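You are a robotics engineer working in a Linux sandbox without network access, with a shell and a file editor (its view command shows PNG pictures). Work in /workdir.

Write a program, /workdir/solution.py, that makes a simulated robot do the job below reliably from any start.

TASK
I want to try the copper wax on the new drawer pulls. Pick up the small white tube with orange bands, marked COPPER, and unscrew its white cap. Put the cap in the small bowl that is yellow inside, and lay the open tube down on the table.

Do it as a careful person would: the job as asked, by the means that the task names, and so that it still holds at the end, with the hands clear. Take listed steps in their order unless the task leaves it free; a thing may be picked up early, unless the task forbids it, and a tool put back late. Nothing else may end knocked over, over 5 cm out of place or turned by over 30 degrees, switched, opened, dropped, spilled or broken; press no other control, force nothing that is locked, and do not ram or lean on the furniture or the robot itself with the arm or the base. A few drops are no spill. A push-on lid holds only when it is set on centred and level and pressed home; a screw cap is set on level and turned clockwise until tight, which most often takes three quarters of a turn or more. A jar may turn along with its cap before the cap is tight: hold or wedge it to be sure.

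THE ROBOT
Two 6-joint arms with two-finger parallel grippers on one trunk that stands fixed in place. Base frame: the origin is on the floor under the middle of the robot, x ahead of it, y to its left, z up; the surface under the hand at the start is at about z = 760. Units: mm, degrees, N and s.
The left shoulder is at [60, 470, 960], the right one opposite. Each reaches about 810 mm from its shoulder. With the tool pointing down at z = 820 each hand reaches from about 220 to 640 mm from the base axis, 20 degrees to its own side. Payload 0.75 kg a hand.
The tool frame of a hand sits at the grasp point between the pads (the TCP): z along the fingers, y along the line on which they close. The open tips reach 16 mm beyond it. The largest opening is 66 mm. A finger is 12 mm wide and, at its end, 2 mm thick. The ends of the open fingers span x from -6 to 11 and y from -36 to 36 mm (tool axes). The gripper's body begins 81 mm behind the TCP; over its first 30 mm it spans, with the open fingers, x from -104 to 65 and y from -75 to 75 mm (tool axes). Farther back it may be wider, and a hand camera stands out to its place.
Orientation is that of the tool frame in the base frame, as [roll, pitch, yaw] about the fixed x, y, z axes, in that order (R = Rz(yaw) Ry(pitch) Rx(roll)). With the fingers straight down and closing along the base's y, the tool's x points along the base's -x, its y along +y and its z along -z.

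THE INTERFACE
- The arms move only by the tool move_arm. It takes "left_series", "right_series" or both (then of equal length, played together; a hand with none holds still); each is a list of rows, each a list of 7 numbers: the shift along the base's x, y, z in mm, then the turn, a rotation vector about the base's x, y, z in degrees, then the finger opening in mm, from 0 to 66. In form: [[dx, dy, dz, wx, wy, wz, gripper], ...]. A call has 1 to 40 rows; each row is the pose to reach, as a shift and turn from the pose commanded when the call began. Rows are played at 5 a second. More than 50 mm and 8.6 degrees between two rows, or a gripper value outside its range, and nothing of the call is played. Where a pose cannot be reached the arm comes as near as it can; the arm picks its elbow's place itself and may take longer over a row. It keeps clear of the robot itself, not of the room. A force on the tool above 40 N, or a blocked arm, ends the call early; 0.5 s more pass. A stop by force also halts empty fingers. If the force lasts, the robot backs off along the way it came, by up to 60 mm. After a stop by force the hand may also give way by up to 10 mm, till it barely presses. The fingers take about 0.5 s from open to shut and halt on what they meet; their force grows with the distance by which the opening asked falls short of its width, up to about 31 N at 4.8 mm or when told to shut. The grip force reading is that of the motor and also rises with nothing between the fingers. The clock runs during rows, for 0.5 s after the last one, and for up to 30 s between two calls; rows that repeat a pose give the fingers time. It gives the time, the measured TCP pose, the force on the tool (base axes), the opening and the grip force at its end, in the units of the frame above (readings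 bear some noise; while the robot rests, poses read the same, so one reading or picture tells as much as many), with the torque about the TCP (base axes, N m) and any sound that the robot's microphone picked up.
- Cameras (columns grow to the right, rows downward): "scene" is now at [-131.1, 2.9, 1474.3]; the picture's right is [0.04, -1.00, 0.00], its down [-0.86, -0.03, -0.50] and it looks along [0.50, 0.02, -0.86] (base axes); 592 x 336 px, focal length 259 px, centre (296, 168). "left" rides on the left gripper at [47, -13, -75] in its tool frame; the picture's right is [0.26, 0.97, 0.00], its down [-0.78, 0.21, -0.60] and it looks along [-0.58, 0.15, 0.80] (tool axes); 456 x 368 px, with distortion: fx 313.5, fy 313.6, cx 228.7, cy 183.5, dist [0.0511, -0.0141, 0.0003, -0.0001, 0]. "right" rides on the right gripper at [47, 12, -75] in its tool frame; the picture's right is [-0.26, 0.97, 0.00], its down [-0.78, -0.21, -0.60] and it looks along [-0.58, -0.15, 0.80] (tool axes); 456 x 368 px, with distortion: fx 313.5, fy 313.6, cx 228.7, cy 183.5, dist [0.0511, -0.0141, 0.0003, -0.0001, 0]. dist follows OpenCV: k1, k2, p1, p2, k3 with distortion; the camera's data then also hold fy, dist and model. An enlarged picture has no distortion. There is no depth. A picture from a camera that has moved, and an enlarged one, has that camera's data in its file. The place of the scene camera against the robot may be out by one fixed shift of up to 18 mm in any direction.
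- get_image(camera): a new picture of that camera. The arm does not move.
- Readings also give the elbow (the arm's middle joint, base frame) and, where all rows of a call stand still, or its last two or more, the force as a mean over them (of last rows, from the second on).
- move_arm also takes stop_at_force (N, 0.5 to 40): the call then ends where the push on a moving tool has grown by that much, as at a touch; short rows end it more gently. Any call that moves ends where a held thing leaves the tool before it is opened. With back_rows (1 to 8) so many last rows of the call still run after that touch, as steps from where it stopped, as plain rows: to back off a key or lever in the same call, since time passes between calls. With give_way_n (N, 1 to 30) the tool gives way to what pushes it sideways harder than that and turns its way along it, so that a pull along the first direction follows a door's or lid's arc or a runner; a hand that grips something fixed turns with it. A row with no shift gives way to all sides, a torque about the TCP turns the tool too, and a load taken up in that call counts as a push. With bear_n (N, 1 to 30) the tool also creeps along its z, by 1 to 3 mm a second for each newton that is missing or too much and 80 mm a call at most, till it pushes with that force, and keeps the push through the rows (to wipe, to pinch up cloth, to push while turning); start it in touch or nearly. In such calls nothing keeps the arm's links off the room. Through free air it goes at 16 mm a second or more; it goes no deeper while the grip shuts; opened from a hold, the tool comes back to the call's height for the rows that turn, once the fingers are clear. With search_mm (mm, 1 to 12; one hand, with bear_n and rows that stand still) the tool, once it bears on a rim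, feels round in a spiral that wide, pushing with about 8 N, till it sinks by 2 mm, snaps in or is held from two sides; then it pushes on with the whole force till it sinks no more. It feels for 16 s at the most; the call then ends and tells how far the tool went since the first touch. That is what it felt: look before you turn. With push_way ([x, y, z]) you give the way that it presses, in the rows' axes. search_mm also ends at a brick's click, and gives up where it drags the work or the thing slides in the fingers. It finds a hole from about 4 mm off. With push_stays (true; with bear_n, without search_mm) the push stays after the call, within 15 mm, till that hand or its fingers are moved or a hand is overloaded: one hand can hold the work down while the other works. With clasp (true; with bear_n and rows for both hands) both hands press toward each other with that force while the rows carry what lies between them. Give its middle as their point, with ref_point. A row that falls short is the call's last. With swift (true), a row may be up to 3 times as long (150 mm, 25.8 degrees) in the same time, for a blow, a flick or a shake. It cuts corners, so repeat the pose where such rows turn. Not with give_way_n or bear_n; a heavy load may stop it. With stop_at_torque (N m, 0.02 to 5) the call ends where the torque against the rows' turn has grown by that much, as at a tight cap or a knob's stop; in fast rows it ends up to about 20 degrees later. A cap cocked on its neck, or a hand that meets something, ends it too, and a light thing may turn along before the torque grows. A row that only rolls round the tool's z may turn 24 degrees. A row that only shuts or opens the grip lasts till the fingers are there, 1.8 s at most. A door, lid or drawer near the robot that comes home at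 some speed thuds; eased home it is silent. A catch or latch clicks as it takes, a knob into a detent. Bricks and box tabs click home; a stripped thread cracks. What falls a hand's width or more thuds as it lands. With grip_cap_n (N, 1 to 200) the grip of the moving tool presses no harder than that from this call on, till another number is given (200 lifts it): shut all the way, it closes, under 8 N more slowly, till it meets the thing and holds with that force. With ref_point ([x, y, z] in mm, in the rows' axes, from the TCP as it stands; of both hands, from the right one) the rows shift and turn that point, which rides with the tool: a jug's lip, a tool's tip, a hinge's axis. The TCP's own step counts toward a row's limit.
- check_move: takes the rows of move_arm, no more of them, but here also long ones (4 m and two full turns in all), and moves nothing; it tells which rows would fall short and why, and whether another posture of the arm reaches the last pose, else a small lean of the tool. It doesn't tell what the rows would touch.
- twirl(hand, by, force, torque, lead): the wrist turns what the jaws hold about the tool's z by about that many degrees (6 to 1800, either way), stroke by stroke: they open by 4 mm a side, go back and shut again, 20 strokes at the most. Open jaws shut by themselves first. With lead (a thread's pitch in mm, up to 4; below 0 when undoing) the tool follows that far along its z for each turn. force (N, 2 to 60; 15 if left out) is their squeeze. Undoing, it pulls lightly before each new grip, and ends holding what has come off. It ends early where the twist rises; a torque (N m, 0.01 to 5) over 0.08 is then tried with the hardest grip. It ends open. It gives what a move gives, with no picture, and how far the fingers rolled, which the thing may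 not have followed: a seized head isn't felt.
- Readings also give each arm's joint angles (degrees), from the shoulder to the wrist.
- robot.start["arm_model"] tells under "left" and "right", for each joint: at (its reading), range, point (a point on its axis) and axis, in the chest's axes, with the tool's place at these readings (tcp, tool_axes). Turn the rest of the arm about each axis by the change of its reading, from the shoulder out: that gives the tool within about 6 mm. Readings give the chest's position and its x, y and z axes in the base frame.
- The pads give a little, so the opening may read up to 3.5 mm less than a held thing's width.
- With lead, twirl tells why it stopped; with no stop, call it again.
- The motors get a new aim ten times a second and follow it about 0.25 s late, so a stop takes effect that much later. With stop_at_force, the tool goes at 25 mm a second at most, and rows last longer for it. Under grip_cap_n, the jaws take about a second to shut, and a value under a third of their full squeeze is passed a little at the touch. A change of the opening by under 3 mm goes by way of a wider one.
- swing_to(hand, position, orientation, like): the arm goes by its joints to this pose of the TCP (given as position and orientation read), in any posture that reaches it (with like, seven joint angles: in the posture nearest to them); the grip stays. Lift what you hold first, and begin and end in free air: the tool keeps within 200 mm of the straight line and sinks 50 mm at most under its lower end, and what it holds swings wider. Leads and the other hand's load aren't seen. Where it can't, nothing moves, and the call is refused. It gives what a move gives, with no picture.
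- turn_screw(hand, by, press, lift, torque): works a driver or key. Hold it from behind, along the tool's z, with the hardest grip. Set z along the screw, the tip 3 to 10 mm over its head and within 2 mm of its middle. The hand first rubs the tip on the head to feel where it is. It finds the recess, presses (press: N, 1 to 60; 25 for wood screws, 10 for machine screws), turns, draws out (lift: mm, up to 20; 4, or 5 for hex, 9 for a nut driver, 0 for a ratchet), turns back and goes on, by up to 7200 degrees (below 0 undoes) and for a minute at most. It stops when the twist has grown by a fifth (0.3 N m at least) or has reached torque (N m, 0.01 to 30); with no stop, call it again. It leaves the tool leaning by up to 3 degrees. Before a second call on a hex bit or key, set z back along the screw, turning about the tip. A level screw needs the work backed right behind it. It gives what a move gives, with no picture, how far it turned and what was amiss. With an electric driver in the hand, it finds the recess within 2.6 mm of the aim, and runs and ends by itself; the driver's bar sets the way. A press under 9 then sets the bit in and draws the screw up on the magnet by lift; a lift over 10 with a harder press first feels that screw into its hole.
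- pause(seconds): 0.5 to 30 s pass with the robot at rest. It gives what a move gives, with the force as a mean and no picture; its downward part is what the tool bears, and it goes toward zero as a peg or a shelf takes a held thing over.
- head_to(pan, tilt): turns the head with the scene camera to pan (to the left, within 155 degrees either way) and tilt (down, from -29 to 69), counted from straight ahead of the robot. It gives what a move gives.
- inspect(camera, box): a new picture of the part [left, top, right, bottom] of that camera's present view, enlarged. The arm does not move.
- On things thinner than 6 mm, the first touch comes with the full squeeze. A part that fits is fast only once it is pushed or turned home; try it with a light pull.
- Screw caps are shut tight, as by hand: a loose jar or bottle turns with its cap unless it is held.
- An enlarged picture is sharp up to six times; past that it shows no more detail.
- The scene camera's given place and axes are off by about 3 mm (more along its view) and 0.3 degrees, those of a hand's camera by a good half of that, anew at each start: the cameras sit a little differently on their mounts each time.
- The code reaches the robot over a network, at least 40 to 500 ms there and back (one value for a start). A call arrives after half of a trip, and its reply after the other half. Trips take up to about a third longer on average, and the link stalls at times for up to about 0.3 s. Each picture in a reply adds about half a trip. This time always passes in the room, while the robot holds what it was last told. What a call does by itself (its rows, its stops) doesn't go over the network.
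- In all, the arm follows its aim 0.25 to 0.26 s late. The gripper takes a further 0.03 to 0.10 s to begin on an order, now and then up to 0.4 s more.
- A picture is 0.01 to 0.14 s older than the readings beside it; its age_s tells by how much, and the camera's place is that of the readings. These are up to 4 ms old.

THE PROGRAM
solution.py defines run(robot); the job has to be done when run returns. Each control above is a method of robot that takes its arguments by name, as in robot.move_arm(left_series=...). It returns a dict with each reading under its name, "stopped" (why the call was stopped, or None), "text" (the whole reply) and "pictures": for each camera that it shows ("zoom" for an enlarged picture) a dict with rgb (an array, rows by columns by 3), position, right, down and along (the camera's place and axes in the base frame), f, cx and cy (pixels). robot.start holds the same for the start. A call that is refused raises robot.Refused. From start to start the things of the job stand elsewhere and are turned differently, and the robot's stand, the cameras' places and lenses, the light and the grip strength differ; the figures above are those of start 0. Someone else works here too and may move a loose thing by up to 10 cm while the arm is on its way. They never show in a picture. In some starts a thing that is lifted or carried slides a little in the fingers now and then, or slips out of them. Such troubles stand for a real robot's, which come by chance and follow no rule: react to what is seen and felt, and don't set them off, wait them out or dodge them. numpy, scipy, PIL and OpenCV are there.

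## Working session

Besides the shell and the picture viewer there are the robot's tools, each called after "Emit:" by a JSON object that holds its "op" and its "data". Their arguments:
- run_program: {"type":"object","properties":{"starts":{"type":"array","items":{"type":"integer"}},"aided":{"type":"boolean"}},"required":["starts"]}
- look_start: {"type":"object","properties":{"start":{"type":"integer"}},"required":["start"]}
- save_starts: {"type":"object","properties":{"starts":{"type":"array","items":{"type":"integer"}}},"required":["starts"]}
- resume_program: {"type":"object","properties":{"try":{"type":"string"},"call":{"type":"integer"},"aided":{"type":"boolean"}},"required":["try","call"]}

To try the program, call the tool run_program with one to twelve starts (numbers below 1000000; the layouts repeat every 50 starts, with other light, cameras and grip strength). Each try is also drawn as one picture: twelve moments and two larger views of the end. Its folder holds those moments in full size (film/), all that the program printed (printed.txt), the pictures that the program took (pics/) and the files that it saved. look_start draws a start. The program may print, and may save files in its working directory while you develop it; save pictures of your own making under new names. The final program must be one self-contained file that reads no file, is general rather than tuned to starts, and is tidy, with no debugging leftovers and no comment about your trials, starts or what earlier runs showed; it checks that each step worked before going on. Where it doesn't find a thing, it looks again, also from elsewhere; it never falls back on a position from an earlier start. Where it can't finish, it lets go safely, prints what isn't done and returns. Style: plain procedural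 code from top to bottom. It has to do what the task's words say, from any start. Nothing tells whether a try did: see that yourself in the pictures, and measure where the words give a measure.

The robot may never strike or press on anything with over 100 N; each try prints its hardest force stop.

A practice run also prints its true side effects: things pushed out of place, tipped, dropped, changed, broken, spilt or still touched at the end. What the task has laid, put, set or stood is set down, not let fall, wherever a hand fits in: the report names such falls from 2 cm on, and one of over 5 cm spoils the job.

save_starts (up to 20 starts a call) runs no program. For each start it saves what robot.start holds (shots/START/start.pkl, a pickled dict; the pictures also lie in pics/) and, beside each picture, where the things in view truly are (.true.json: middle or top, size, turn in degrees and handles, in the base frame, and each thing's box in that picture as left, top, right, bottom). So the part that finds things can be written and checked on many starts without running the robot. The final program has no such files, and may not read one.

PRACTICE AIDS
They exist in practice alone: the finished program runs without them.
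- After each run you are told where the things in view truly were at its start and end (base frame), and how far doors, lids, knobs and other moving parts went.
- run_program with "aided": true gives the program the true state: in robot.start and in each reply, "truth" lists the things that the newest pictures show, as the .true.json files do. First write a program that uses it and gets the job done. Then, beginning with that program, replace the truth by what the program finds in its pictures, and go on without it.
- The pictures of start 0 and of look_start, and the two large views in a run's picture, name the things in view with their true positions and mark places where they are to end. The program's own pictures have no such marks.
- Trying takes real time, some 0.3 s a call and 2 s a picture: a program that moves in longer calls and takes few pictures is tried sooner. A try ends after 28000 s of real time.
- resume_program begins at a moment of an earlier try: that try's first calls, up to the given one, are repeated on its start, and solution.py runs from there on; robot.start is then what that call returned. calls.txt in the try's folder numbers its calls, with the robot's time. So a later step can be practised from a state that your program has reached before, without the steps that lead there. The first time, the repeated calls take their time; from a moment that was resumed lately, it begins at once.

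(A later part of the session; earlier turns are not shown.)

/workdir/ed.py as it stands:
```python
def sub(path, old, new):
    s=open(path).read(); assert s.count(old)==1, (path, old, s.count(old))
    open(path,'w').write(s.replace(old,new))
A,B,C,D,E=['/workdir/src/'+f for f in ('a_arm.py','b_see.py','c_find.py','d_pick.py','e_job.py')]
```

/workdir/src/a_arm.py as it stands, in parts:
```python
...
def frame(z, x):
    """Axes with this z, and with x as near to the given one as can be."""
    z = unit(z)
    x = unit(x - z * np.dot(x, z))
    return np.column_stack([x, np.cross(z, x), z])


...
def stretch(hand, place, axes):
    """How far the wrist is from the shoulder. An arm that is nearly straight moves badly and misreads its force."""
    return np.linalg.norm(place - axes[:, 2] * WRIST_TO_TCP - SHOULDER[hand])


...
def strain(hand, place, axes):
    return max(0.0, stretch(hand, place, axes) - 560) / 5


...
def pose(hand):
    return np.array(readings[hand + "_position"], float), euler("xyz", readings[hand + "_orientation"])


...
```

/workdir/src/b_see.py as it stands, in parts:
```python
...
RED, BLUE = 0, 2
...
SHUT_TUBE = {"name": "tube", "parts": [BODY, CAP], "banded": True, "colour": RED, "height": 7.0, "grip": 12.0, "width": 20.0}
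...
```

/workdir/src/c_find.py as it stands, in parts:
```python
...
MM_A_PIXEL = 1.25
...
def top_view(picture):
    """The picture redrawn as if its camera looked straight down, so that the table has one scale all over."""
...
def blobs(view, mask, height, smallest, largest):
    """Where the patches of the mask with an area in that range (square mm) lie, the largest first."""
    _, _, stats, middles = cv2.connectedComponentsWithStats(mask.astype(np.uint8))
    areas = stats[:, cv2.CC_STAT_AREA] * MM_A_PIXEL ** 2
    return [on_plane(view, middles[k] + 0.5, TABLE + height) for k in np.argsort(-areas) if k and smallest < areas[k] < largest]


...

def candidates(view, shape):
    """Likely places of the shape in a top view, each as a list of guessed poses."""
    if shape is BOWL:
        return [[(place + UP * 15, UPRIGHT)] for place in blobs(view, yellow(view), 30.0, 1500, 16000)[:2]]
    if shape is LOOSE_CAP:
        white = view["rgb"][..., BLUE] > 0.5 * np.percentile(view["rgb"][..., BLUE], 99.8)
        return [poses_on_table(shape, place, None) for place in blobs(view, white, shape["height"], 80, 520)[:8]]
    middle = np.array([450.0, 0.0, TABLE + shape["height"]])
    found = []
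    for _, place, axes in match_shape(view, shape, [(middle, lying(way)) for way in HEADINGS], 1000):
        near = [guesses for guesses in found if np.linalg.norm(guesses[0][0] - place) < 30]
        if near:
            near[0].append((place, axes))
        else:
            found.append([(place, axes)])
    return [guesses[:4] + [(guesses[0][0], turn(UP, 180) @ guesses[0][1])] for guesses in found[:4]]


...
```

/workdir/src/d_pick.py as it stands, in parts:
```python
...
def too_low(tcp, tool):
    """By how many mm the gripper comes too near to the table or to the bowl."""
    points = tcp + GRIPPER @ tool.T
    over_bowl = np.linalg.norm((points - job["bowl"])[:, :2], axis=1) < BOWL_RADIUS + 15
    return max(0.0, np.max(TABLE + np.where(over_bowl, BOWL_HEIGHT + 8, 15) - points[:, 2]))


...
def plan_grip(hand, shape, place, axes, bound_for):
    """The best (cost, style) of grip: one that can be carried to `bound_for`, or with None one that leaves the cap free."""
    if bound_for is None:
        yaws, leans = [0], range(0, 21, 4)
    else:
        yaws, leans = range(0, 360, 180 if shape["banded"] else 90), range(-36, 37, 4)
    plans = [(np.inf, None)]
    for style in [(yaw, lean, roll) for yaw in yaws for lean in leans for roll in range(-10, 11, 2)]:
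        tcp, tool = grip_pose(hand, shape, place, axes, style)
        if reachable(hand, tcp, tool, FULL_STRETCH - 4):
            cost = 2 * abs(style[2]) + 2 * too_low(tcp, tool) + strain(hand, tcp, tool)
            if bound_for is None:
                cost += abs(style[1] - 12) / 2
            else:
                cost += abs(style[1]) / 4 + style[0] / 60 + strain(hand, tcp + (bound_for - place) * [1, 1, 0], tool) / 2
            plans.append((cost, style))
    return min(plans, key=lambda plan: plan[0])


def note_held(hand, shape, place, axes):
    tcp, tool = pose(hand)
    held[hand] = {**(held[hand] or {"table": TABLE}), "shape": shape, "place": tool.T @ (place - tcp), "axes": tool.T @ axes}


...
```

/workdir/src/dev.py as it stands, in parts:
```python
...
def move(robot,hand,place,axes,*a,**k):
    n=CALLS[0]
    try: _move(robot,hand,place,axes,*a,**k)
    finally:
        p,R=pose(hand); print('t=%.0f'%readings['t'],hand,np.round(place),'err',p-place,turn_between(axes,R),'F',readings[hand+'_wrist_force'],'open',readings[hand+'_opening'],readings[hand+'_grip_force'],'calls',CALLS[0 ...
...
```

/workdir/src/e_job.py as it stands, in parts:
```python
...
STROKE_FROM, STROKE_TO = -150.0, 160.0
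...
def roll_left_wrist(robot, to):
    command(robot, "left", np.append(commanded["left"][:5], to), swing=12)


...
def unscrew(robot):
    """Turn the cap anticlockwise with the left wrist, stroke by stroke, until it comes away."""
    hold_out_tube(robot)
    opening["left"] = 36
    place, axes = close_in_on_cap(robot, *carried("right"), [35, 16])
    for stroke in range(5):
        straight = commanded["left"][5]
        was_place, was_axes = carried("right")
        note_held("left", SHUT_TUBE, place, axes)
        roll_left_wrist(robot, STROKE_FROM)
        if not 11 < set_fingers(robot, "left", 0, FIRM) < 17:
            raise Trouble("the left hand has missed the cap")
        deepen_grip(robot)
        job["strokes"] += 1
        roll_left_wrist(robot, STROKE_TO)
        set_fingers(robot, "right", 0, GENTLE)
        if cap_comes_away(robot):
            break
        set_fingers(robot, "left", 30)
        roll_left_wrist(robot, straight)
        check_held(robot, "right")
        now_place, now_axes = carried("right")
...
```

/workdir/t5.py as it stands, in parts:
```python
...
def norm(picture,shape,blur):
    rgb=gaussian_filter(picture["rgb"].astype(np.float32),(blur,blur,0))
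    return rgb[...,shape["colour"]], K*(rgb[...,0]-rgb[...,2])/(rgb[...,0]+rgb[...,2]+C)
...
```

View /workdir/pics/m.png

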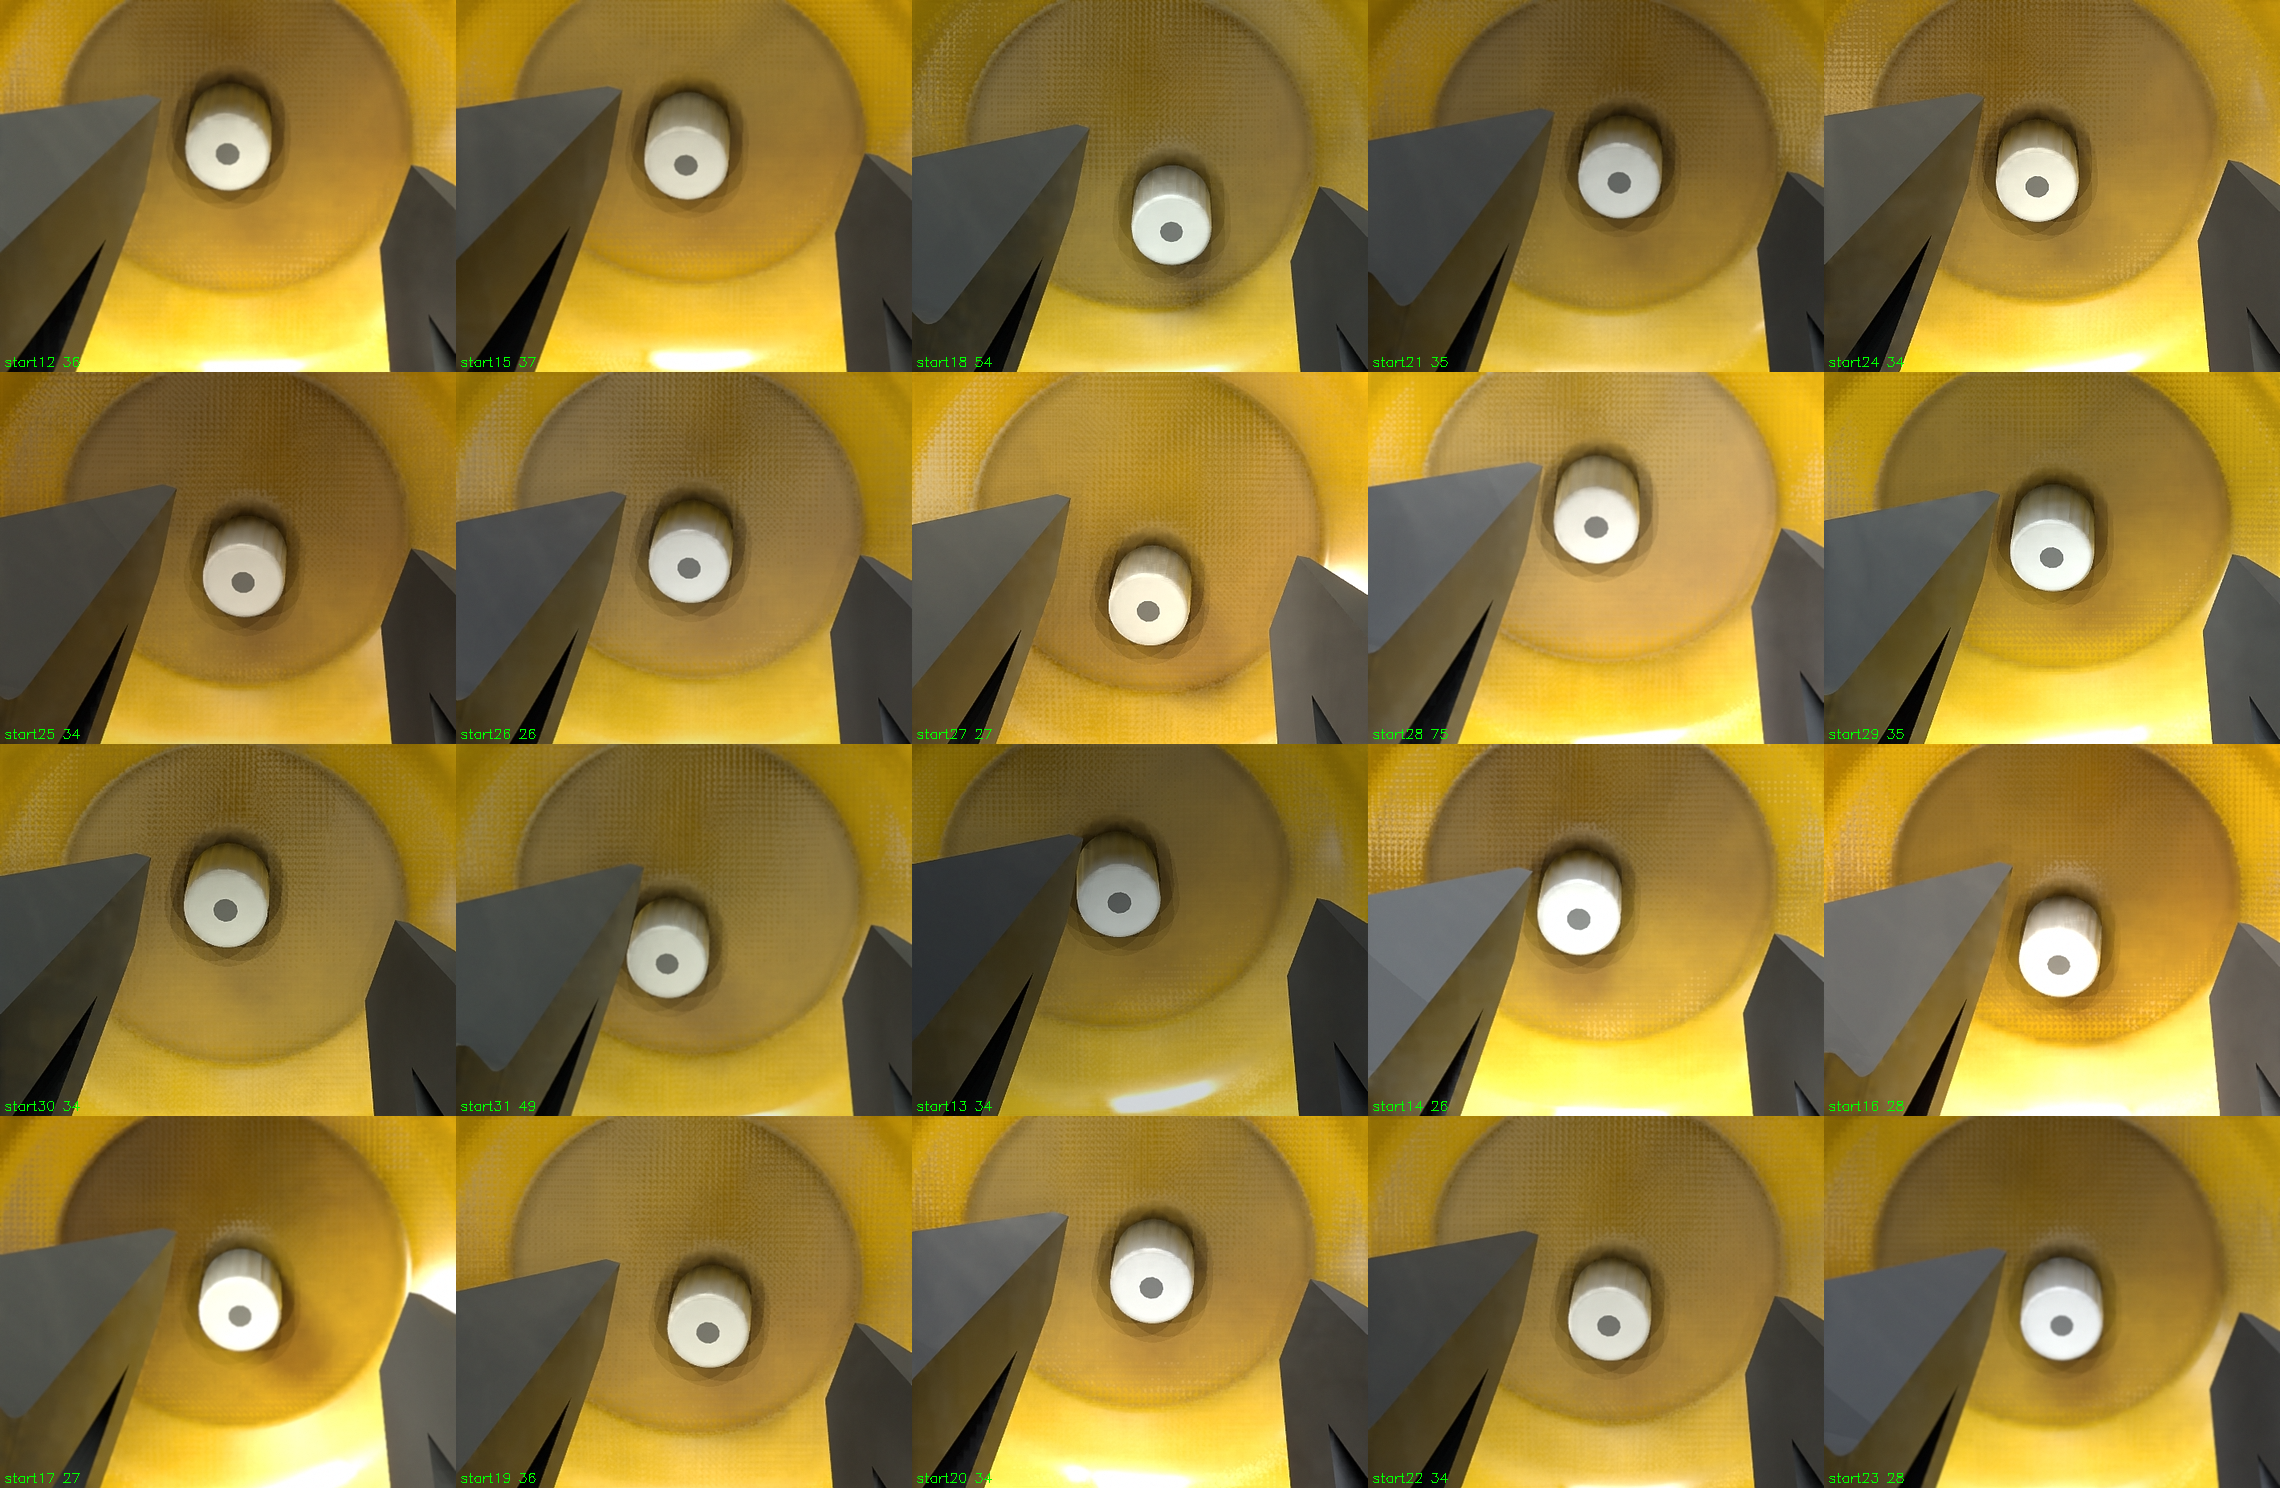

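```bash
cd /workdir; sed -n 1,125p runs/025_start18/trace.txt | grep -vE "see [0-9]+ BOWL|free_spot" | cut -c1-150 | sed -n 30,112p
```

```text
    check_held True left [-9.1  0.9 16.5] [ 90.    0.1 -43.7] [  2.9 -99.8   5.8]
t=67 left [409. -51. 788.] err [ 0.2 -0.1  1.5] [ 0.  -0.1  0.2] F [1.2, -3.6, 4.9] open 20.7 32.6 calls 1
t=70 left [409. -51. 780.] err [ 0.7 -0.9  2.2] [ 0.1 -0.2  0.1] F [-6.1, 10.9, -0.4] open 20.7 33.4 calls 2
    set_fingers ('left', 36.0, None, 35.7, 0.1)
t=74 left [401. -44. 816.] err [-0.2  1.3 -5.2] [0.5 0.4 0.1] F [13.7, -21.9, -6.4] open 35.7 0.1 calls 1
t=76 left [369. -15. 841.] err [ 0.2  0.3 -3.6] [0.4 0.2 0.3] F [12.9, -19.8, -5.5] open 35.7 0.0 calls 1
  see 10 SHUT_TUBE [422.  -60.8 768.1] ax [-76.  64.  10.] d [ 0.6 -0.6  1.7] q [100. 100. 100.] 1.1s
t=84 left [ 300.  400. 1000.] err [ 1.2 -1.5  0.8] [ 0.2 -0.5 -0.4] F [13.0, -5.0, 1.5] open 35.7 0.0 calls 1
    plan_grip ('right', 0.0, (0, 12, 0))
t=89 right [401. -43. 868.] err [-0.7 -1.8 -0.2] [-0.2  0.3 -0. ] F [-17.4, -18.9, -0.5] open 65.8 0.0 calls 1
  see 11 SHUT_TUBE [423.1 -59.3 769.5] ax [-71.  70.  10.] d [2.4 0.1 2.5] q [100. 100.  97.] 0.8s
    plan_grip ('right', 0.0, (0, 12, 0))
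t=93 right [411. -47. 822.] err [ 0.8  0.4 -0.6] [0.1 0.  0. ] F [11.8, 11.2, 0.4] open 36.0 0.1 calls 2
  see 12 SHUT_TUBE [422.9 -58.  768.9] ax [-71.  70.  10.] d [-0.2  1.2 -0.6] q [100. 100.  97.] 0.8s
t=98 right [414. -49. 795.] err [0.9 0.3 0.5] [ 0.2 -0.2  0. ] F [4.7, 4.2, -0.8] open 36.0 0.0 calls 2
  see 13 SHUT_TUBE [422.8 -57.2 768.4] ax [-71.  70.  10.] d [-0.1  0.8 -0.5] q [100. 100. 100.] 1.0s
t=102 right [416. -50. 779.] err [-0.   0.4  0.7] [-0.1 -0.2 -0.1] F [-11.9, -12.8, -0.1] open 36.0 0.0 calls 2
  see 14 SHUT_TUBE [422.5 -56.9 768. ] ax [-71.  70.  10.] d [-0.3  0.4 -0.4] q [100. 100. 100.] 0.8s
t=105 right [415. -50. 776.] err [0.5 0.2 0.4] [-0.1 -0.2 -0.1] F [-7.7, -8.3, 4.0] open 36.0 0.1 calls 1
    set_fingers ('right', 0, 200.0, 19.8, 32.9)
  see 15 SHUT_TUBE [423.8 -55.8 767.8] ax [-70.  71.   9.] d [ 1.3  1.  -0.2] q [ 79. 100. 100.] 0.7s
    check_held True right [-12.    1.    6.6] [99.3  1.8 11.7] [  0.2 -99.   13.8]
t=112 right [416. -49. 850.] err [-1.7 -1.5 -5.5] [-0.6  0.6  0.1] F [-2.6, -2.9, -8.4] open 0.2 25.7 calls 1
Trouble: the tube is not in the right hand
   STOCK t 111.5 on the tube {'left': None, 'right': 'tube'}
    set_fingers ('right', 36, None, 36.1, 0.1)
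t=120 right [420. -55. 882.] err [ -4.5  -3.5 -19.4] [-1.3  1.4  0.2] F [-3.9, -3.0, -8.8] open 36.1 0.1 calls 1
t=125 right [ 300. -400. 1000.] err [ -3.5  -2.6 -13.8] [-1.9 -0.3 -0.2] F [11.7, 4.3, 4.6] open 36.1 0.0 calls 1
  see 19 SHUT_TUBE [441.9 -25.3 776. ] ax [-43.  90.   7.] d [-6.7  1.   9. ] q [100. 100. 100.] 1.8s
    plan_grip ('right', 3.8, (0, 12, 0))
    plan_grip ('right', 3.8, (0, 12, 0))
t=143 right [426. -16. 868.] err [ 0.5 -1.6  3.3] [ 0.  -0.   0.1] F [-20.2, -21.6, -1.8] open 66.0 0.1 calls 1
  see 20 SHUT_TUBE [460.9 -22.1 770. ] ax [-40.  92.   5.] d [11.8  3.6  3. ] q [100. 100. 100.] 0.9s
    plan_grip ('right', 5.8, (0, 12, 0))
    plan_grip ('right', 5.8, (0, 12, 0))
t=148 right [454.  -6. 823.] err [-0.6 -1.8  3.3] [-0.3 -0.   0.1] F [-17.3, -19.1, -2.7] open 36.2 0.1 calls 2
  see 21 SHUT_TUBE [460.7 -19.5 769.3] ax [-40.  92.   5.] d [-0.2  2.5 -0.8] q [100. 100. 100.] 0.9s
t=154 right [456.  -8. 796.] err [-0.  -1.6 -0.4] [-0.2  0.3 -0.2] F [-14.8, -15.8, -3.0] open 36.2 0.1 calls 3
  see 22 SHUT_TUBE [460.6 -19.  768.4] ax [-40.  92.   5.] d [-0.2  0.6 -0.9] q [100. 100. 100.] 0.8s
t=160 right [457. -10. 779.] err [ 0.1 -0.5 -0.7] [0.  0.2 0.1] F [6.1, 5.9, -1.5] open 36.2 0.0 calls 3
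  see 23 SHUT_TUBE [460.6 -18.8 768. ] ax [-40.  92.   5.] d [-0.   0.2 -0.4] q [100. 100. 100.] 1.2s
t=163 right [457. -10. 776.] err [-0.  -1.3 -1.4] [-0.2  0.3  0.1] F [-25.5, -25.3, 3.4] open 36.0 0.1 calls 1
    set_fingers ('right', 0, 200.0, 19.2, 33.1)
  see 24 SHUT_TUBE [461.6 -18.3 768.2] ax [-39.  92.   4.] d [1.  0.5 0.2] q [ 70. 100.  98.] 1.4s
    check_held True right [-9.8  1.1  4.7] [98.6  0.6 16.7] [ -5.4 -93.3  35.7]
t=170 right [442. -26. 850.] err [ 0.8  0.1 -2.3] [-0.2  0.2 -0.1] F [19.3, 20.2, -4.2] open 19.2 33.4 calls 1
  see 25 SHUT_TUBE [447.4 -33.8 841.5] ax [-39.  92.   4.] d [ 0.1 -0.3  0.4] q [ 67. 100.  92.] 2.9s
    check_held True right [-10.1   1.1   4.2] [98.6  0.6 16.9] [ -5.5 -93.2  35.7]
  see 26 SHUT_TUBE [447.4 -33.9 841.8] ax [-39.  92.   4.] d [-0.  -0.1  0.3] q [ 67. 100.  92.] 0.9s
    check_held True right [-10.1   1.    3.9] [98.6  0.6 16.9] [ -5.5 -93.2  35.7]
t=177 right [421. -59. 870.] err [ 1.1 -1.1 -1.7] [-0.2 -0.4  0. ] F [-8.1, -4.9, -1.5] open 19.2 32.9 calls 2
  see 27 SHUT_TUBE [422.4 -59.7 857.5] ax [-33.  48.  81.] d [-0.8  0.9  0. ] q [ 70. 100. 100.] 0.8s
    check_held True right [-9.6  0.9  5. ] [98.4  0.6 17.5] [ -5.6 -93.7  34.6]
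t=186 left [383.  -2. 911.] err [ 2.1 -2.5  2.5] [-1.  -0.9  0.1] F [7.6, -12.2, -0.4] open 35.7 0.1 calls 3
  see 28 SHUT_TUBE [424.3 -64.5 862.1] ax [-36.  43.  83.] d [ 1.9 -4.8  4.6] q [ 69. 100. 100.] 1.6s
t=193 left [401. -36. 916.] err [1.1 0.5 0.1] [-0.  -0.5  0.1] F [3.5, -3.8, 0.4] open 35.7 0.1 calls 3
  see 29 SHUT_TUBE [423.9 -65.2 861.4] ax [-36.  43.  83.] d [-0.4 -0.7 -0.7] q [62. 96. 98.] 0.3s
t=200 left [406. -44. 902.] err [0.7 0.3 1.1] [ 0.1 -0.3  0.4] F [1.7, 0.0, -0.3] open 35.7 0.1 calls 5
  see 30 SHUT_TUBE [423.6 -65.  861.4] ax [-36.  43.  83.] d [-0.3  0.2  0. ] q [62. 96. 98.] 0.3s
    set_fingers ('left', 0, 200.0, 0.1, 25.5)
Trouble: the left hand has missed the cap
   STOCK t 208.3 on the tube {'left': 'tube', 'right': 'tube'}
    set_fingers ('left', 36, None, 36.1, 0.1)
t=216 left [395. -30. 942.] err [ 1.9 -1.3 -1.7] [ 1.7  1.3 -0.1] F [13.0, -17.3, -2.8] open 36.1 0.2 calls 1
t=225 left [ 300.  400. 1000.] err [ 2.9 -1.4  6.7] [-0.  -0.9 -0.3] F [12.6, -4.8, 1.6] open 36.1 0.1 calls 2
t=229 right [ 421. -190.  870.] err [ 1.4 -0.3 -1.5] [-0.1 -0.1 -0.2] F [17.0, 6.0, -8.5] open 19.0 33.2 calls 1
  see 33 SHUT_TUBE [ 422.9 -189.4  858. ] ax [-38.  51.  77.] d [0.2 0.  0.3] q [ 68. 100.  96.] 1.2s
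    check_held True right [-9.4  1.1  4.8] [97.2 -0.9 23.4] [-10.2 -91.5  39.1]
  see 35 SHUT_TUBE [ 422.4 -189.9  858.7] ax [-38.  51.  77.] d [-0.5 -0.5  0.7] q [ 61. 100.  98.] 0.8s
    check_held True right [-8.8  0.4  4.4] [97.2 -0.9 23.4] [-10.2 -91.5  38.9]
t=238 right [421. -59. 870.] err [ 0.1 -0.6  2.9] [-0.1 -0.5  0.1] F [-1.2, 0.3, -1.3] open 19.0 32.3 calls 2
  see 36 SHUT_TUBE [421.6 -58.8 861.9] ax [-33.  48.  81.] d [ 1.   0.3 -1.2] q [ 62. 100.  98.] 0.7s
    check_held True right [-10.    1.4   4.5] [97.2 -1.  23.7] [-10.4 -91.6  38.7]
t=246 left [382.  -2. 916.] err [ 0.2  1.2 -2.5] [0.7 0.6 0.1] F [-8.2, 11.8, -2.5] open 36.1 0.2 calls 2
  see 37 SHUT_TUBE [423.3 -63.8 865.9] ax [-36.  42.  83.] d [ 1.7 -5.   4. ] q [ 71. 100. 100.] 2.0s
t=257 left [400. -36. 920.] err [ 0.6 -0.3  1.8] [-0.2 -0.3 -0.1] F [-6.8, 11.9, -2.7] open 36.1 0.0 calls 6
  see 38 SHUT_TUBE [422.2 -64.5 865.3] ax [-36.  43.  83.] d [-1.1 -0.7 -0.7] q [ 71. 100. 100.] 0.3s
t=262 left [404. -43. 906.] err [ 1.4 -2.   1.7] [ 0.  -0.1  0.2] F [-9.6, 14.7, -3.3] open 36.1 0.1 calls 3
  see 39 SHUT_TUBE [421.9 -64.4 865.3] ax [-36.  42.  83.] d [-0.2  0.1  0. ] q [ 72.  95. 100.] 0.4s
t=269 left [404. -43. 907.] err [-0.4 -0.9  0.5] [-0.2  0.1 -0.2] F [0.2, 1.0, -0.1] open 36.1 0.0 calls 4
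  see 40 SHUT_TUBE [422.1 -64.5 865.5] ax [-35.  42.  83.] d [ 0.2 -0.1  0.2] q [ 72.  95. 100.] 0.3s
    set_fingers ('left', 0, 200.0, 13.1, 32.8)
    set_fingers ('right', 0, 6.0, 19.1, 8.5)
```

```bash
cd /workdir; sed -n 1,32p runs/025_start18/trace.txt | grep -vE "see [0-9]+ |free_spot|plan_grip" | cut -c1-150; ls runs/025_start18; sed -n 1,70p runs/025_start18/calls.txt | cut -c1-110 | awk 'NR>8 && NR<62'
```

```text
t=22 right [418. -27. 868.] err [ 0.2 -0.5 -0.1] [-0.  0. -0.] F [-23.0, -22.6, -1.8] open 65.8 0.1 calls 1
t=29 right [ 300. -400. 1000.] err [0.6 0.7 1.6] [-0.  -0.2 -0.1] F [11.9, 5.2, 4.8] open 65.8 0.0 calls 1
t=34 left [411.  30. 849.] err [0.1 1.2 1.8] [-0.1  0.1  0.1] F [-9.7, 14.2, 2.3] open 65.7 0.0 calls 1
t=39 left [430.   3. 812.] err [ 0.4 -0.4  1.5] [-0.2  0.1 -0.1] F [0.1, 0.1, -2.4] open 35.9 0.0 calls 2
t=44 left [442.  -9. 791.] err [-0.7 -0.4  1.2] [ 0.1 -0.1 -0.1] F [0.6, -0.2, -1.9] open 35.9 0.1 calls 2
t=48 left [449. -16. 779.] err [-1.1 -1.1  1. ] [-0.1 -0.1 -0.1] F [-3.1, 3.5, 0.6] open 35.9 0.0 calls 2
t=51 left [449. -16. 776.] err [ 0.4 -1.9  2.8] [-0.1 -0.3 -0.2] F [-17.0, 19.8, 5.9] open 35.9 0.0 calls 1
    set_fingers ('left', 0, 200.0, 20.7, 33.3)
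    check_held True left [-8.7  1.  16.6] [ 89.9   0.2 -43.8] [  2.7 -99.8   5.2]
t=57 left [449. -19. 850.] err [-0.1  1.4 -7.6] [0.6 0.5 0.3] F [0.1, 0.5, -9.9] open 20.7 32.7 calls 1
    check_held True left [-9.1  0.8 16.1] [ 90.    0.1 -43.6] [  2.6 -99.8   5.2]
t=61 left [410. -51. 850.] err [-0.2  0.7  0.1] [ 0.  -0.1 -0.1] F [-14.7, 24.0, -0.6] open 20.7 33.2 calls 1
t=63 left [410. -51. 810.] err [-0.1 -0.7  2.4] [-0.3 -0.2 -0.2] F [3.1, -3.0, 3.9] open 20.7 32.4 calls 1
    check_held True left [-9.1  0.9 16.5] [ 90.    0.1 -43.7] [  2.9 -99.8   5.8]
calls.txt
film
film.png
log.pkl
pics
printed.txt
solution.py
trace.txt
9 9.4 s inspect
10 14.2 s inspect
11 15.9 s inspect
12 21.6 s move_arm
13 22.0 s inspect
14 28.8 s move_arm
15 34.3 s move_arm
16 34.7 s inspect
17 38.1 s move_arm
18 39.2 s move_arm
19 39.6 s inspect
20 42.5 s move_arm
21 43.6 s move_arm
22 43.9 s inspect
23 46.5 s move_arm
24 47.5 s move_arm
25 47.9 s inspect
26 50.9 s move_arm
27 53.0 s move_arm
28 53.3 s inspect
29 57.4 s move_arm
30 57.8 s inspect
31 61.1 s move_arm
32 63.2 s move_arm
33 63.6 s inspect
34 66.7 s move_arm
35 68.4 s move_arm
36 69.7 s move_arm
37 71.8 s move_arm
38 74.1 s move_arm
39 76.0 s move_arm
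40 76.4 s inspect
41 83.5 s move_arm
42 88.7 s move_arm
43 89.0 s inspect
44 92.1 s move_arm
45 93.2 s move_arm
46 93.6 s inspect
47 96.4 s move_arm
48 97.5 s move_arm
49 97.9 s inspect
50 100.5 s move_arm
51 101.6 s move_arm
52 102.0 s inspect
53 104.9 s move_arm
54 107.3 s move_arm
55 107.7 s inspect
56 111.5 s move_arm
57 111.8 s get_image
58 112.4 s get_image
59 114.4 s pause
60 115.5 s swing_to
61 117.6 s move_arm
```

```bash
cd /workdir; cat src/t_sw.py; cat runs/026_start18/printed.txt | cut -c1-170| head -30; for d in runs/025_start*; do echo -n "${d: -7} "; grep -E "^t=[0-9]+ left \[ ?3[6-9][0-9]\. +-?[0-9]{1,2}\. +9[0-3][0-9]\.\]" $d/trace.txt | head -2 | sed -E 's/F \[.*\] open.*calls/calls/' | tr '\n' '|'; echo; done | cut -c1-200
```

```text
def run(robot):
    np.set_printoptions(precision=2, suppress=True, linewidth=170)
    readings.update(robot.start); note_cameras(robot.start)
    h="left"
    swing(robot,"right",*parked("right"))
    P,R=parked(h)
    def probe(tag):
        print(tag,'after swing q-cmd',joints(h)-commanded[h],'F',readings[h+'_wrist_force'])
        q0=commanded[h].copy(); out=[]
        for s in (1,-1):
            command(robot,h,q0+s*np.array([3,6,6,4,4,4.])); command(robot,h,q0); out.append(joints(h)-q0)
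        print('    mean offset',np.mean(out,0),'half band',(out[0]-out[1])/2)
    swing(robot,h,P,R); probe('long')
    print(readings['text'][-400:])
    move(robot,h,P-[0,0,40],R); move(robot,h,P,R)
    swing(robot,h,P,R); print(readings['text'][-400:]); probe('same')
    move(robot,h,P-[0,0,40],R); move(robot,h,P,R)
    swing(robot,h,P,R); probe('same2')
    move(robot,h,P+[20,-20,-20],R)
    swing(robot,h,P,R); probe('35mm')
    move(robot,h,P+[60,-80,-60],R)
    swing(robot,h,P,R); probe('120mm')
    move(robot,h,P+[120,-250,-60],tilted([-1,1,0],0,0))
    swing(robot,h,P,R); probe('300mm')
    move(robot,h,P+[-60,80,60],R)
    swing(robot,h,P,R); probe('-120mm')
long after swing q-cmd [ 0.22  1.57 -0.33 -0.06  0.34  0.12] F [11.9, -4.9, 4.7]
    mean offset [ 0.14  0.55  0.47 -0.05  0.04  0.14] half band [0.18 0.65 0.45 0.06 0.33 0.16]
t_mean force: [7.35, 2.83, 1.36]
right_moment: [-0.03, 0.22, -0.06]
right_opening: 65.8
right_grip_force: 0.0
right_joint angles: [16.4, -18.2, 0.0, 121.7, 0.0, 78.0, 16.6]
right_elbow: [23.1, -479.8, 1263.5]
left joints allow a turn about the tool's z of: [190.0, -150.0]
chest position: [-0.0, 0.1, 960.1]
chest axes: [[1.0, 0.0, 0.0], [0.0, 1.0, 0.0], [0.0, 0.0, 1.0]]
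head pan, tilt: [-4.4, 38.8]
9.2, -399.9, 994.3]
right_orientation: [-179.6, -1.3, 179.7]
right_wrist_force: [6.2, 2.6, -0.1]
right_moment: [-0.02, 0.18, -0.04]
right_opening: 65.8
right_grip_force: 0.0
right_joint angles: [16.4, -18.3, 0.0, 121.7, 0.0, 78.0, 16.6]
right_elbow: [23.1, -479.8, 1263.5]
chest position: [-0.0, 0.1, 960.1]
chest axes: [[1.0, 0.0, 0.0], [0.0, 1.0, 0.0], [0.0, 0.0, 1.0]]
head pan, tilt: [-4.4, 38.8]
same after swing q-cmd [-0.09  0.04  0.12  0.13 -0.09 -0.11] F [-0.7, 0.4, 1.1]
    mean offset [ 0.01  0.68  0.35 -0.05  0.02  0.06] half band [0.22 0.86 0.55 0.09 0.13 0.24]
same2 after swing q-cmd [-0.07  0.01  0.36  0.09 -0.09 -0.09] F [-5.5, 0.9, -2.0]
    mean offset [-0.08  0.46  0.52 -0.   -0.09 -0.09] half band [0.05 0.79 0.34 0.14 0.24 0.02]
35mm after swing q-cmd [ 0.07  1.67 -0.19  0.12 -0.37 -0.06] F [12.8, -4.6, 1.1]
    mean offset [-0.08  0.64  0.38  0.03 -0.03  0.1 ] half band [0.03 0.75 0.48 0.24 0.11 0.07]
120mm after swing q-cmd [ 0.08  1.53 -0.19  0.1  -0.33  0.26] F [12.0, -4.6, 2.0]
start12 t=106 left [381.  -3. 912.] err [0.7 0.7 2.2] [-0.1 -0.2 -0.1] calls 2|t=184 left [398.  -9. 938.] err [ 0.6 -0.6 -0.4] [-0.4 -0.4  0. ] calls 1|
start15 t=110 left [381.  -2. 911.] err [ 0.9  2.6 -0.1] [ 0.5 -0.4 -0.2] calls 2|t=178 left [383.  -8. 920.] err [ 1.3 -0.7  0.8] [-0.1  0.2  0.1] calls 1|
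start18 t=186 left [383.  -2. 911.] err [ 2.1 -2.5  2.5] [-1.  -0.9  0.1] calls 3|t=246 left [382.  -2. 916.] err [ 0.2  1.2 -2.5] [0.7 0.6 0.1] calls 2|
start21 t=117 left [380.  -4. 911.] err [ 1.3 -0.4  2.1] [ 0.2 -0.1 -0.1] calls 2|t=122 left [399. -36. 908.] err [-0.2  1.   0.8] [ 0.   0.  -0.1] calls 2|
start24 t=92 left [379.  -2. 912.] err [-0.8  0.4  2.7] [0.1 0.  0.1] calls 2|
start25 t=95 left [380.  -1. 911.] err [-0.7  1.   1.4] [0.3 0.  0. ] calls 2|t=99 left [395. -40. 915.] err [-0.3  0.7  0.3] [ 0.1 -0.   0.1] calls 2|
start26 t=50 left [381.  -5. 910.] err [0.1 0.6 0.2] [ 0.1 -0.1  0.1] calls 2|t=113 left [391. -38. 902.] err [ 1.4  0.8 -0.5] [0.1 0.3 0.3] calls 1|
start27 t=48 left [381.  -4. 911.] err [ 0.2 -0.8  0.3] [ 0.2 -0.3 -0.1] calls 2|t=55 left [394. -49. 919.] err [0.3 0.7 0.1] [ 0.2 -0.1 -0.1] calls 4|
start28 t=300 left [381.  -1. 911.] err [-1.9 -2.   0.5] [0.3 0.2 0. ] calls 2|t=334 left [381.  -3. 909.] err [ 0.3 -1.6  1. ] [-0.1 -0.2 -0.1] calls 3|
start29 t=114 left [379. -12. 909.] err [0.7 0.4 0.2] [0. 0. 0.] calls 2|t=192 left [398. -21. 939.] err [ 0.3 -0.6  0.2] [-0.1 -0.  -0.1] calls 1|
start30 t=106 left [384.  -3. 912.] err [0.1 0.5 2. ] [ 0.1 -0.2  0. ] calls 2|t=111 left [388. -40. 910.] err [0.3 0.6 1. ] [-0.3  0.1 -0.1] calls 2|
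start31 t=181 left [382.  -0. 911.] err [ 1.  -0.9  1.2] [ 0.  -0.3 -0.1] calls 2|t=186 left [390. -28. 905.] err [ 0.2 -0.6  0.4] [-0.1 -0.  -0.1] calls 3|
```

```bash
cd /workdir; cp -r src src_025; cat > p1.py <<'EOF'
from ed import *
sub(A,"""    return max(0.0, stretch(hand, place, axes) - 560) / 5
""","""    return (max(0.0, stretch(hand, place, axes) - 555) / 15) ** 3
""")
sub(D,"""            cost = 2 * abs(style[2]) + 2 * too_low(tcp, tool) + strain(hand, tcp, tool)
            if bound_for is None:
                cost += abs(style[1] - 12) / 2
""","""            cost = abs(style[2]) + 2 * too_low(tcp, tool) + strain(hand, tcp, tool)
            if bound_for is None:
                cost += abs(style[2]) + abs(style[1] - 12) / 2
""")
sub(E,"""        note_held("left", SHUT_TUBE, place, axes)
        roll_left_wrist(robot, STROKE_FROM)
""","""        note_held("left", SHUT_TUBE, place, axes)
        tcp, tool = pose("left")
        roll_left_wrist(robot, STROKE_FROM)
        if np.linalg.norm(pose("left")[0] - tcp) > 3:
            move(robot, "left", tcp, frame(tool[:, 2], pose("left")[1][:, 0]), within=1.5)
""")
sub(C,"""def candidates(view, shape):
""",'''def white_spots(view, height):
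    """Where round white patches of the cap's size stand out from what is round them."""
    def filtered(image, operation, across):
        disc = cv2.getStructuringElement(cv2.MORPH_ELLIPSE, (int(across / MM_A_PIXEL) | 1,) * 2)
        return cv2.morphologyEx(image, operation, disc)

    blue = filtered(view["rgb"][..., BLUE].astype(np.float32), cv2.MORPH_CLOSE, 7)
    spot, around = filtered(blue, cv2.MORPH_OPEN, 9), filtered(blue, cv2.MORPH_OPEN, 26)
    return blobs(view, spot > 1.5 * around + 25, height, 50, 480)


def candidates(view, shape):
''')
EOF
python3 p1.py
cat > t8.py <<'EOF'
import glob,pickle,sys
for f in 'a_arm b_see c_find'.split(): exec(open(f'src/{f}.py').read())
np.set_printoptions(precision=0,suppress=True,linewidth=200)
for d in sorted(glob.glob('runs/025_start*'))+sorted(glob.glob('runs/024_start*')):
    L=pickle.load(open(d+'/log.pkl','rb'))
    for i,e in enumerate(L):
        if e['shape']=='LOOSE_CAP':
            bowl=L[i-1]['out'][0]
            s=white_spots(top_view(e['pic']),18)
            s2=white_spots(top_view(L[i-1]['pic']),18)
            print(d[-7:],[round(np.linalg.norm((x-bowl)[:2])) for x in s],'| bowl pic',[round(np.linalg.norm((x-bowl)[:2])) for x in s2]); break
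EOF
python3 t8.py
```

```text
start12 [4, 43, 40, 50, 60] | bowl pic [52, 4, 29, 62]
start15 [44, 3, 39] | bowl pic [267, 3, 65, 146, 45]
start18 [10] | bowl pic [9, 54, 236, 67, 46, 332]
start21 [5, 35] | bowl pic [54, 6, 45]
start24 [44, 5, 65] | bowl pic [53, 5, 66, 232]
start25 [5] | bowl pic [5, 65, 227, 319, 47, 54]
start26 [3, 59] | bowl pic [65, 2, 317, 54]
start27 [9] | bowl pic [10, 55, 265]
start28 [6, 47] | bowl pic [5, 64, 194]
start29 [40, 4, 57, 22, 58] | bowl pic [62, 3, 62, 349, 222, 21, 52]
start30 [5] | bowl pic [5, 270, 52, 274, 68, 50, 182]
start31 [8] | bowl pic [53, 326, 7]
start13 [5, 43] | bowl pic [5, 65, 176]
start14 [4, 63, 61] | bowl pic [4, 24, 63, 224, 349, 55]
start16 [44, 5, 18] | bowl pic [62, 5, 51, 18]
start17 [38, 3] | bowl pic [56, 3, 227, 67, 39, 102, 345, 312]
start19 [8, 43] | bowl pic [68, 8, 57, 54]
start20 [32, 4] | bowl pic [4, 67, 54, 57]
start22 [6] | bowl pic [66, 6, 47, 246, 54]
start23 [3, 36, 58] | bowl pic [52, 3, 65, 63, 225, 20, 344]
```

View /workdir/runs/025_start26/film.png

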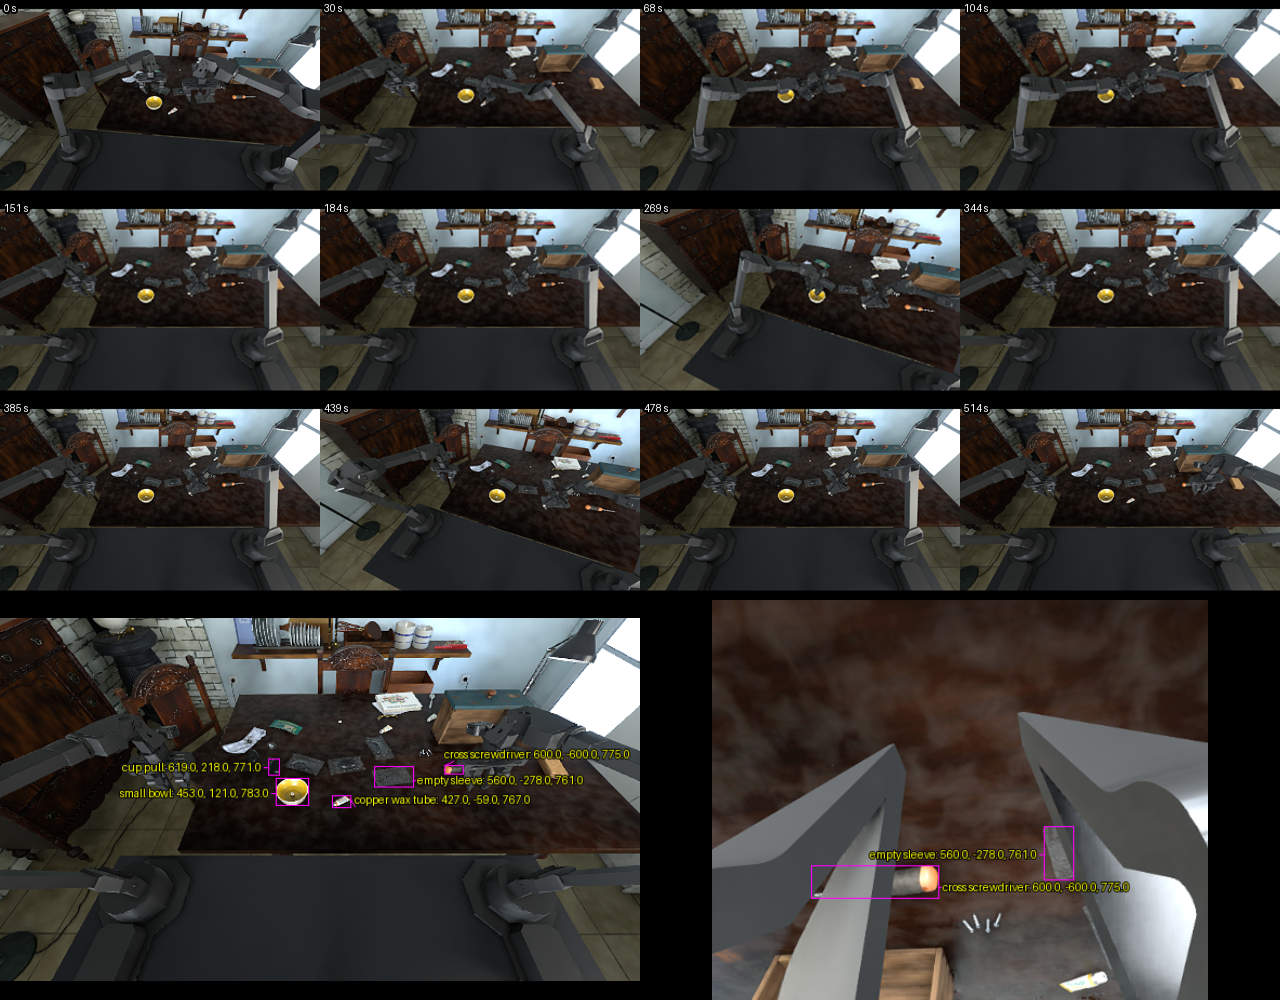

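```bash
cd /workdir; cat > p2.py <<'EOF'
from ed import *
s=open(C).read()
i=s.index('def white_spots'); j=s.index('def candidates')
s=s[:i]+'''def white_spots(view):
    """Where the cap may lie in a top view: small patches that are whiter than everything round them, the plainest first."""
    blue = gaussian_filter(view["rgb"][..., BLUE].astype(np.float32), 0.7)
    radius = np.hypot(*np.indices((29, 29)) - 14) * MM_A_PIXEL
    inside = cv2.erode(cv2.dilate(blue, np.uint8(radius < 3.2)), np.uint8(radius < 7))
    around = cv2.dilate(blue, np.uint8(np.abs(radius - 16) < 1))
    return blobs(view, inside > 1.2 * around + 25, 13.0, 6, 200)


'''+s[j:]
open(C,'w').write(s)
EOF
python3 p2.py; sed -i 's/top_view(e\[.pic.\]),18/top_view(e["pic"])/; s/top_view(L\[i-1\]\[.pic.\]),18/top_view(L[i-1]["pic"])/' t8.py; python3 t8.py
```

```text
start12 [2] | bowl pic [2]
start15 [1] | bowl pic [0]
start18 [12] | bowl pic [12]
start21 [5] | bowl pic [5]
start24 [7] | bowl pic [7]
start25 [7] | bowl pic [8, 236]
start26 [4] | bowl pic [4]
start27 [12] | bowl pic [13]
start28 [3] | bowl pic [3]
start29 [0] | bowl pic [0]
start30 [2] | bowl pic [2]
start31 [10] | bowl pic [10]
start13 [4] | bowl pic [3]
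start14 [4] | bowl pic [5]
start16 [9] | bowl pic [10]
start17 [5] | bowl pic [6]
start19 [9] | bowl pic [9]
start20 [4] | bowl pic [4]
start22 [8] | bowl pic [9]
start23 [6] | bowl pic [6]
```

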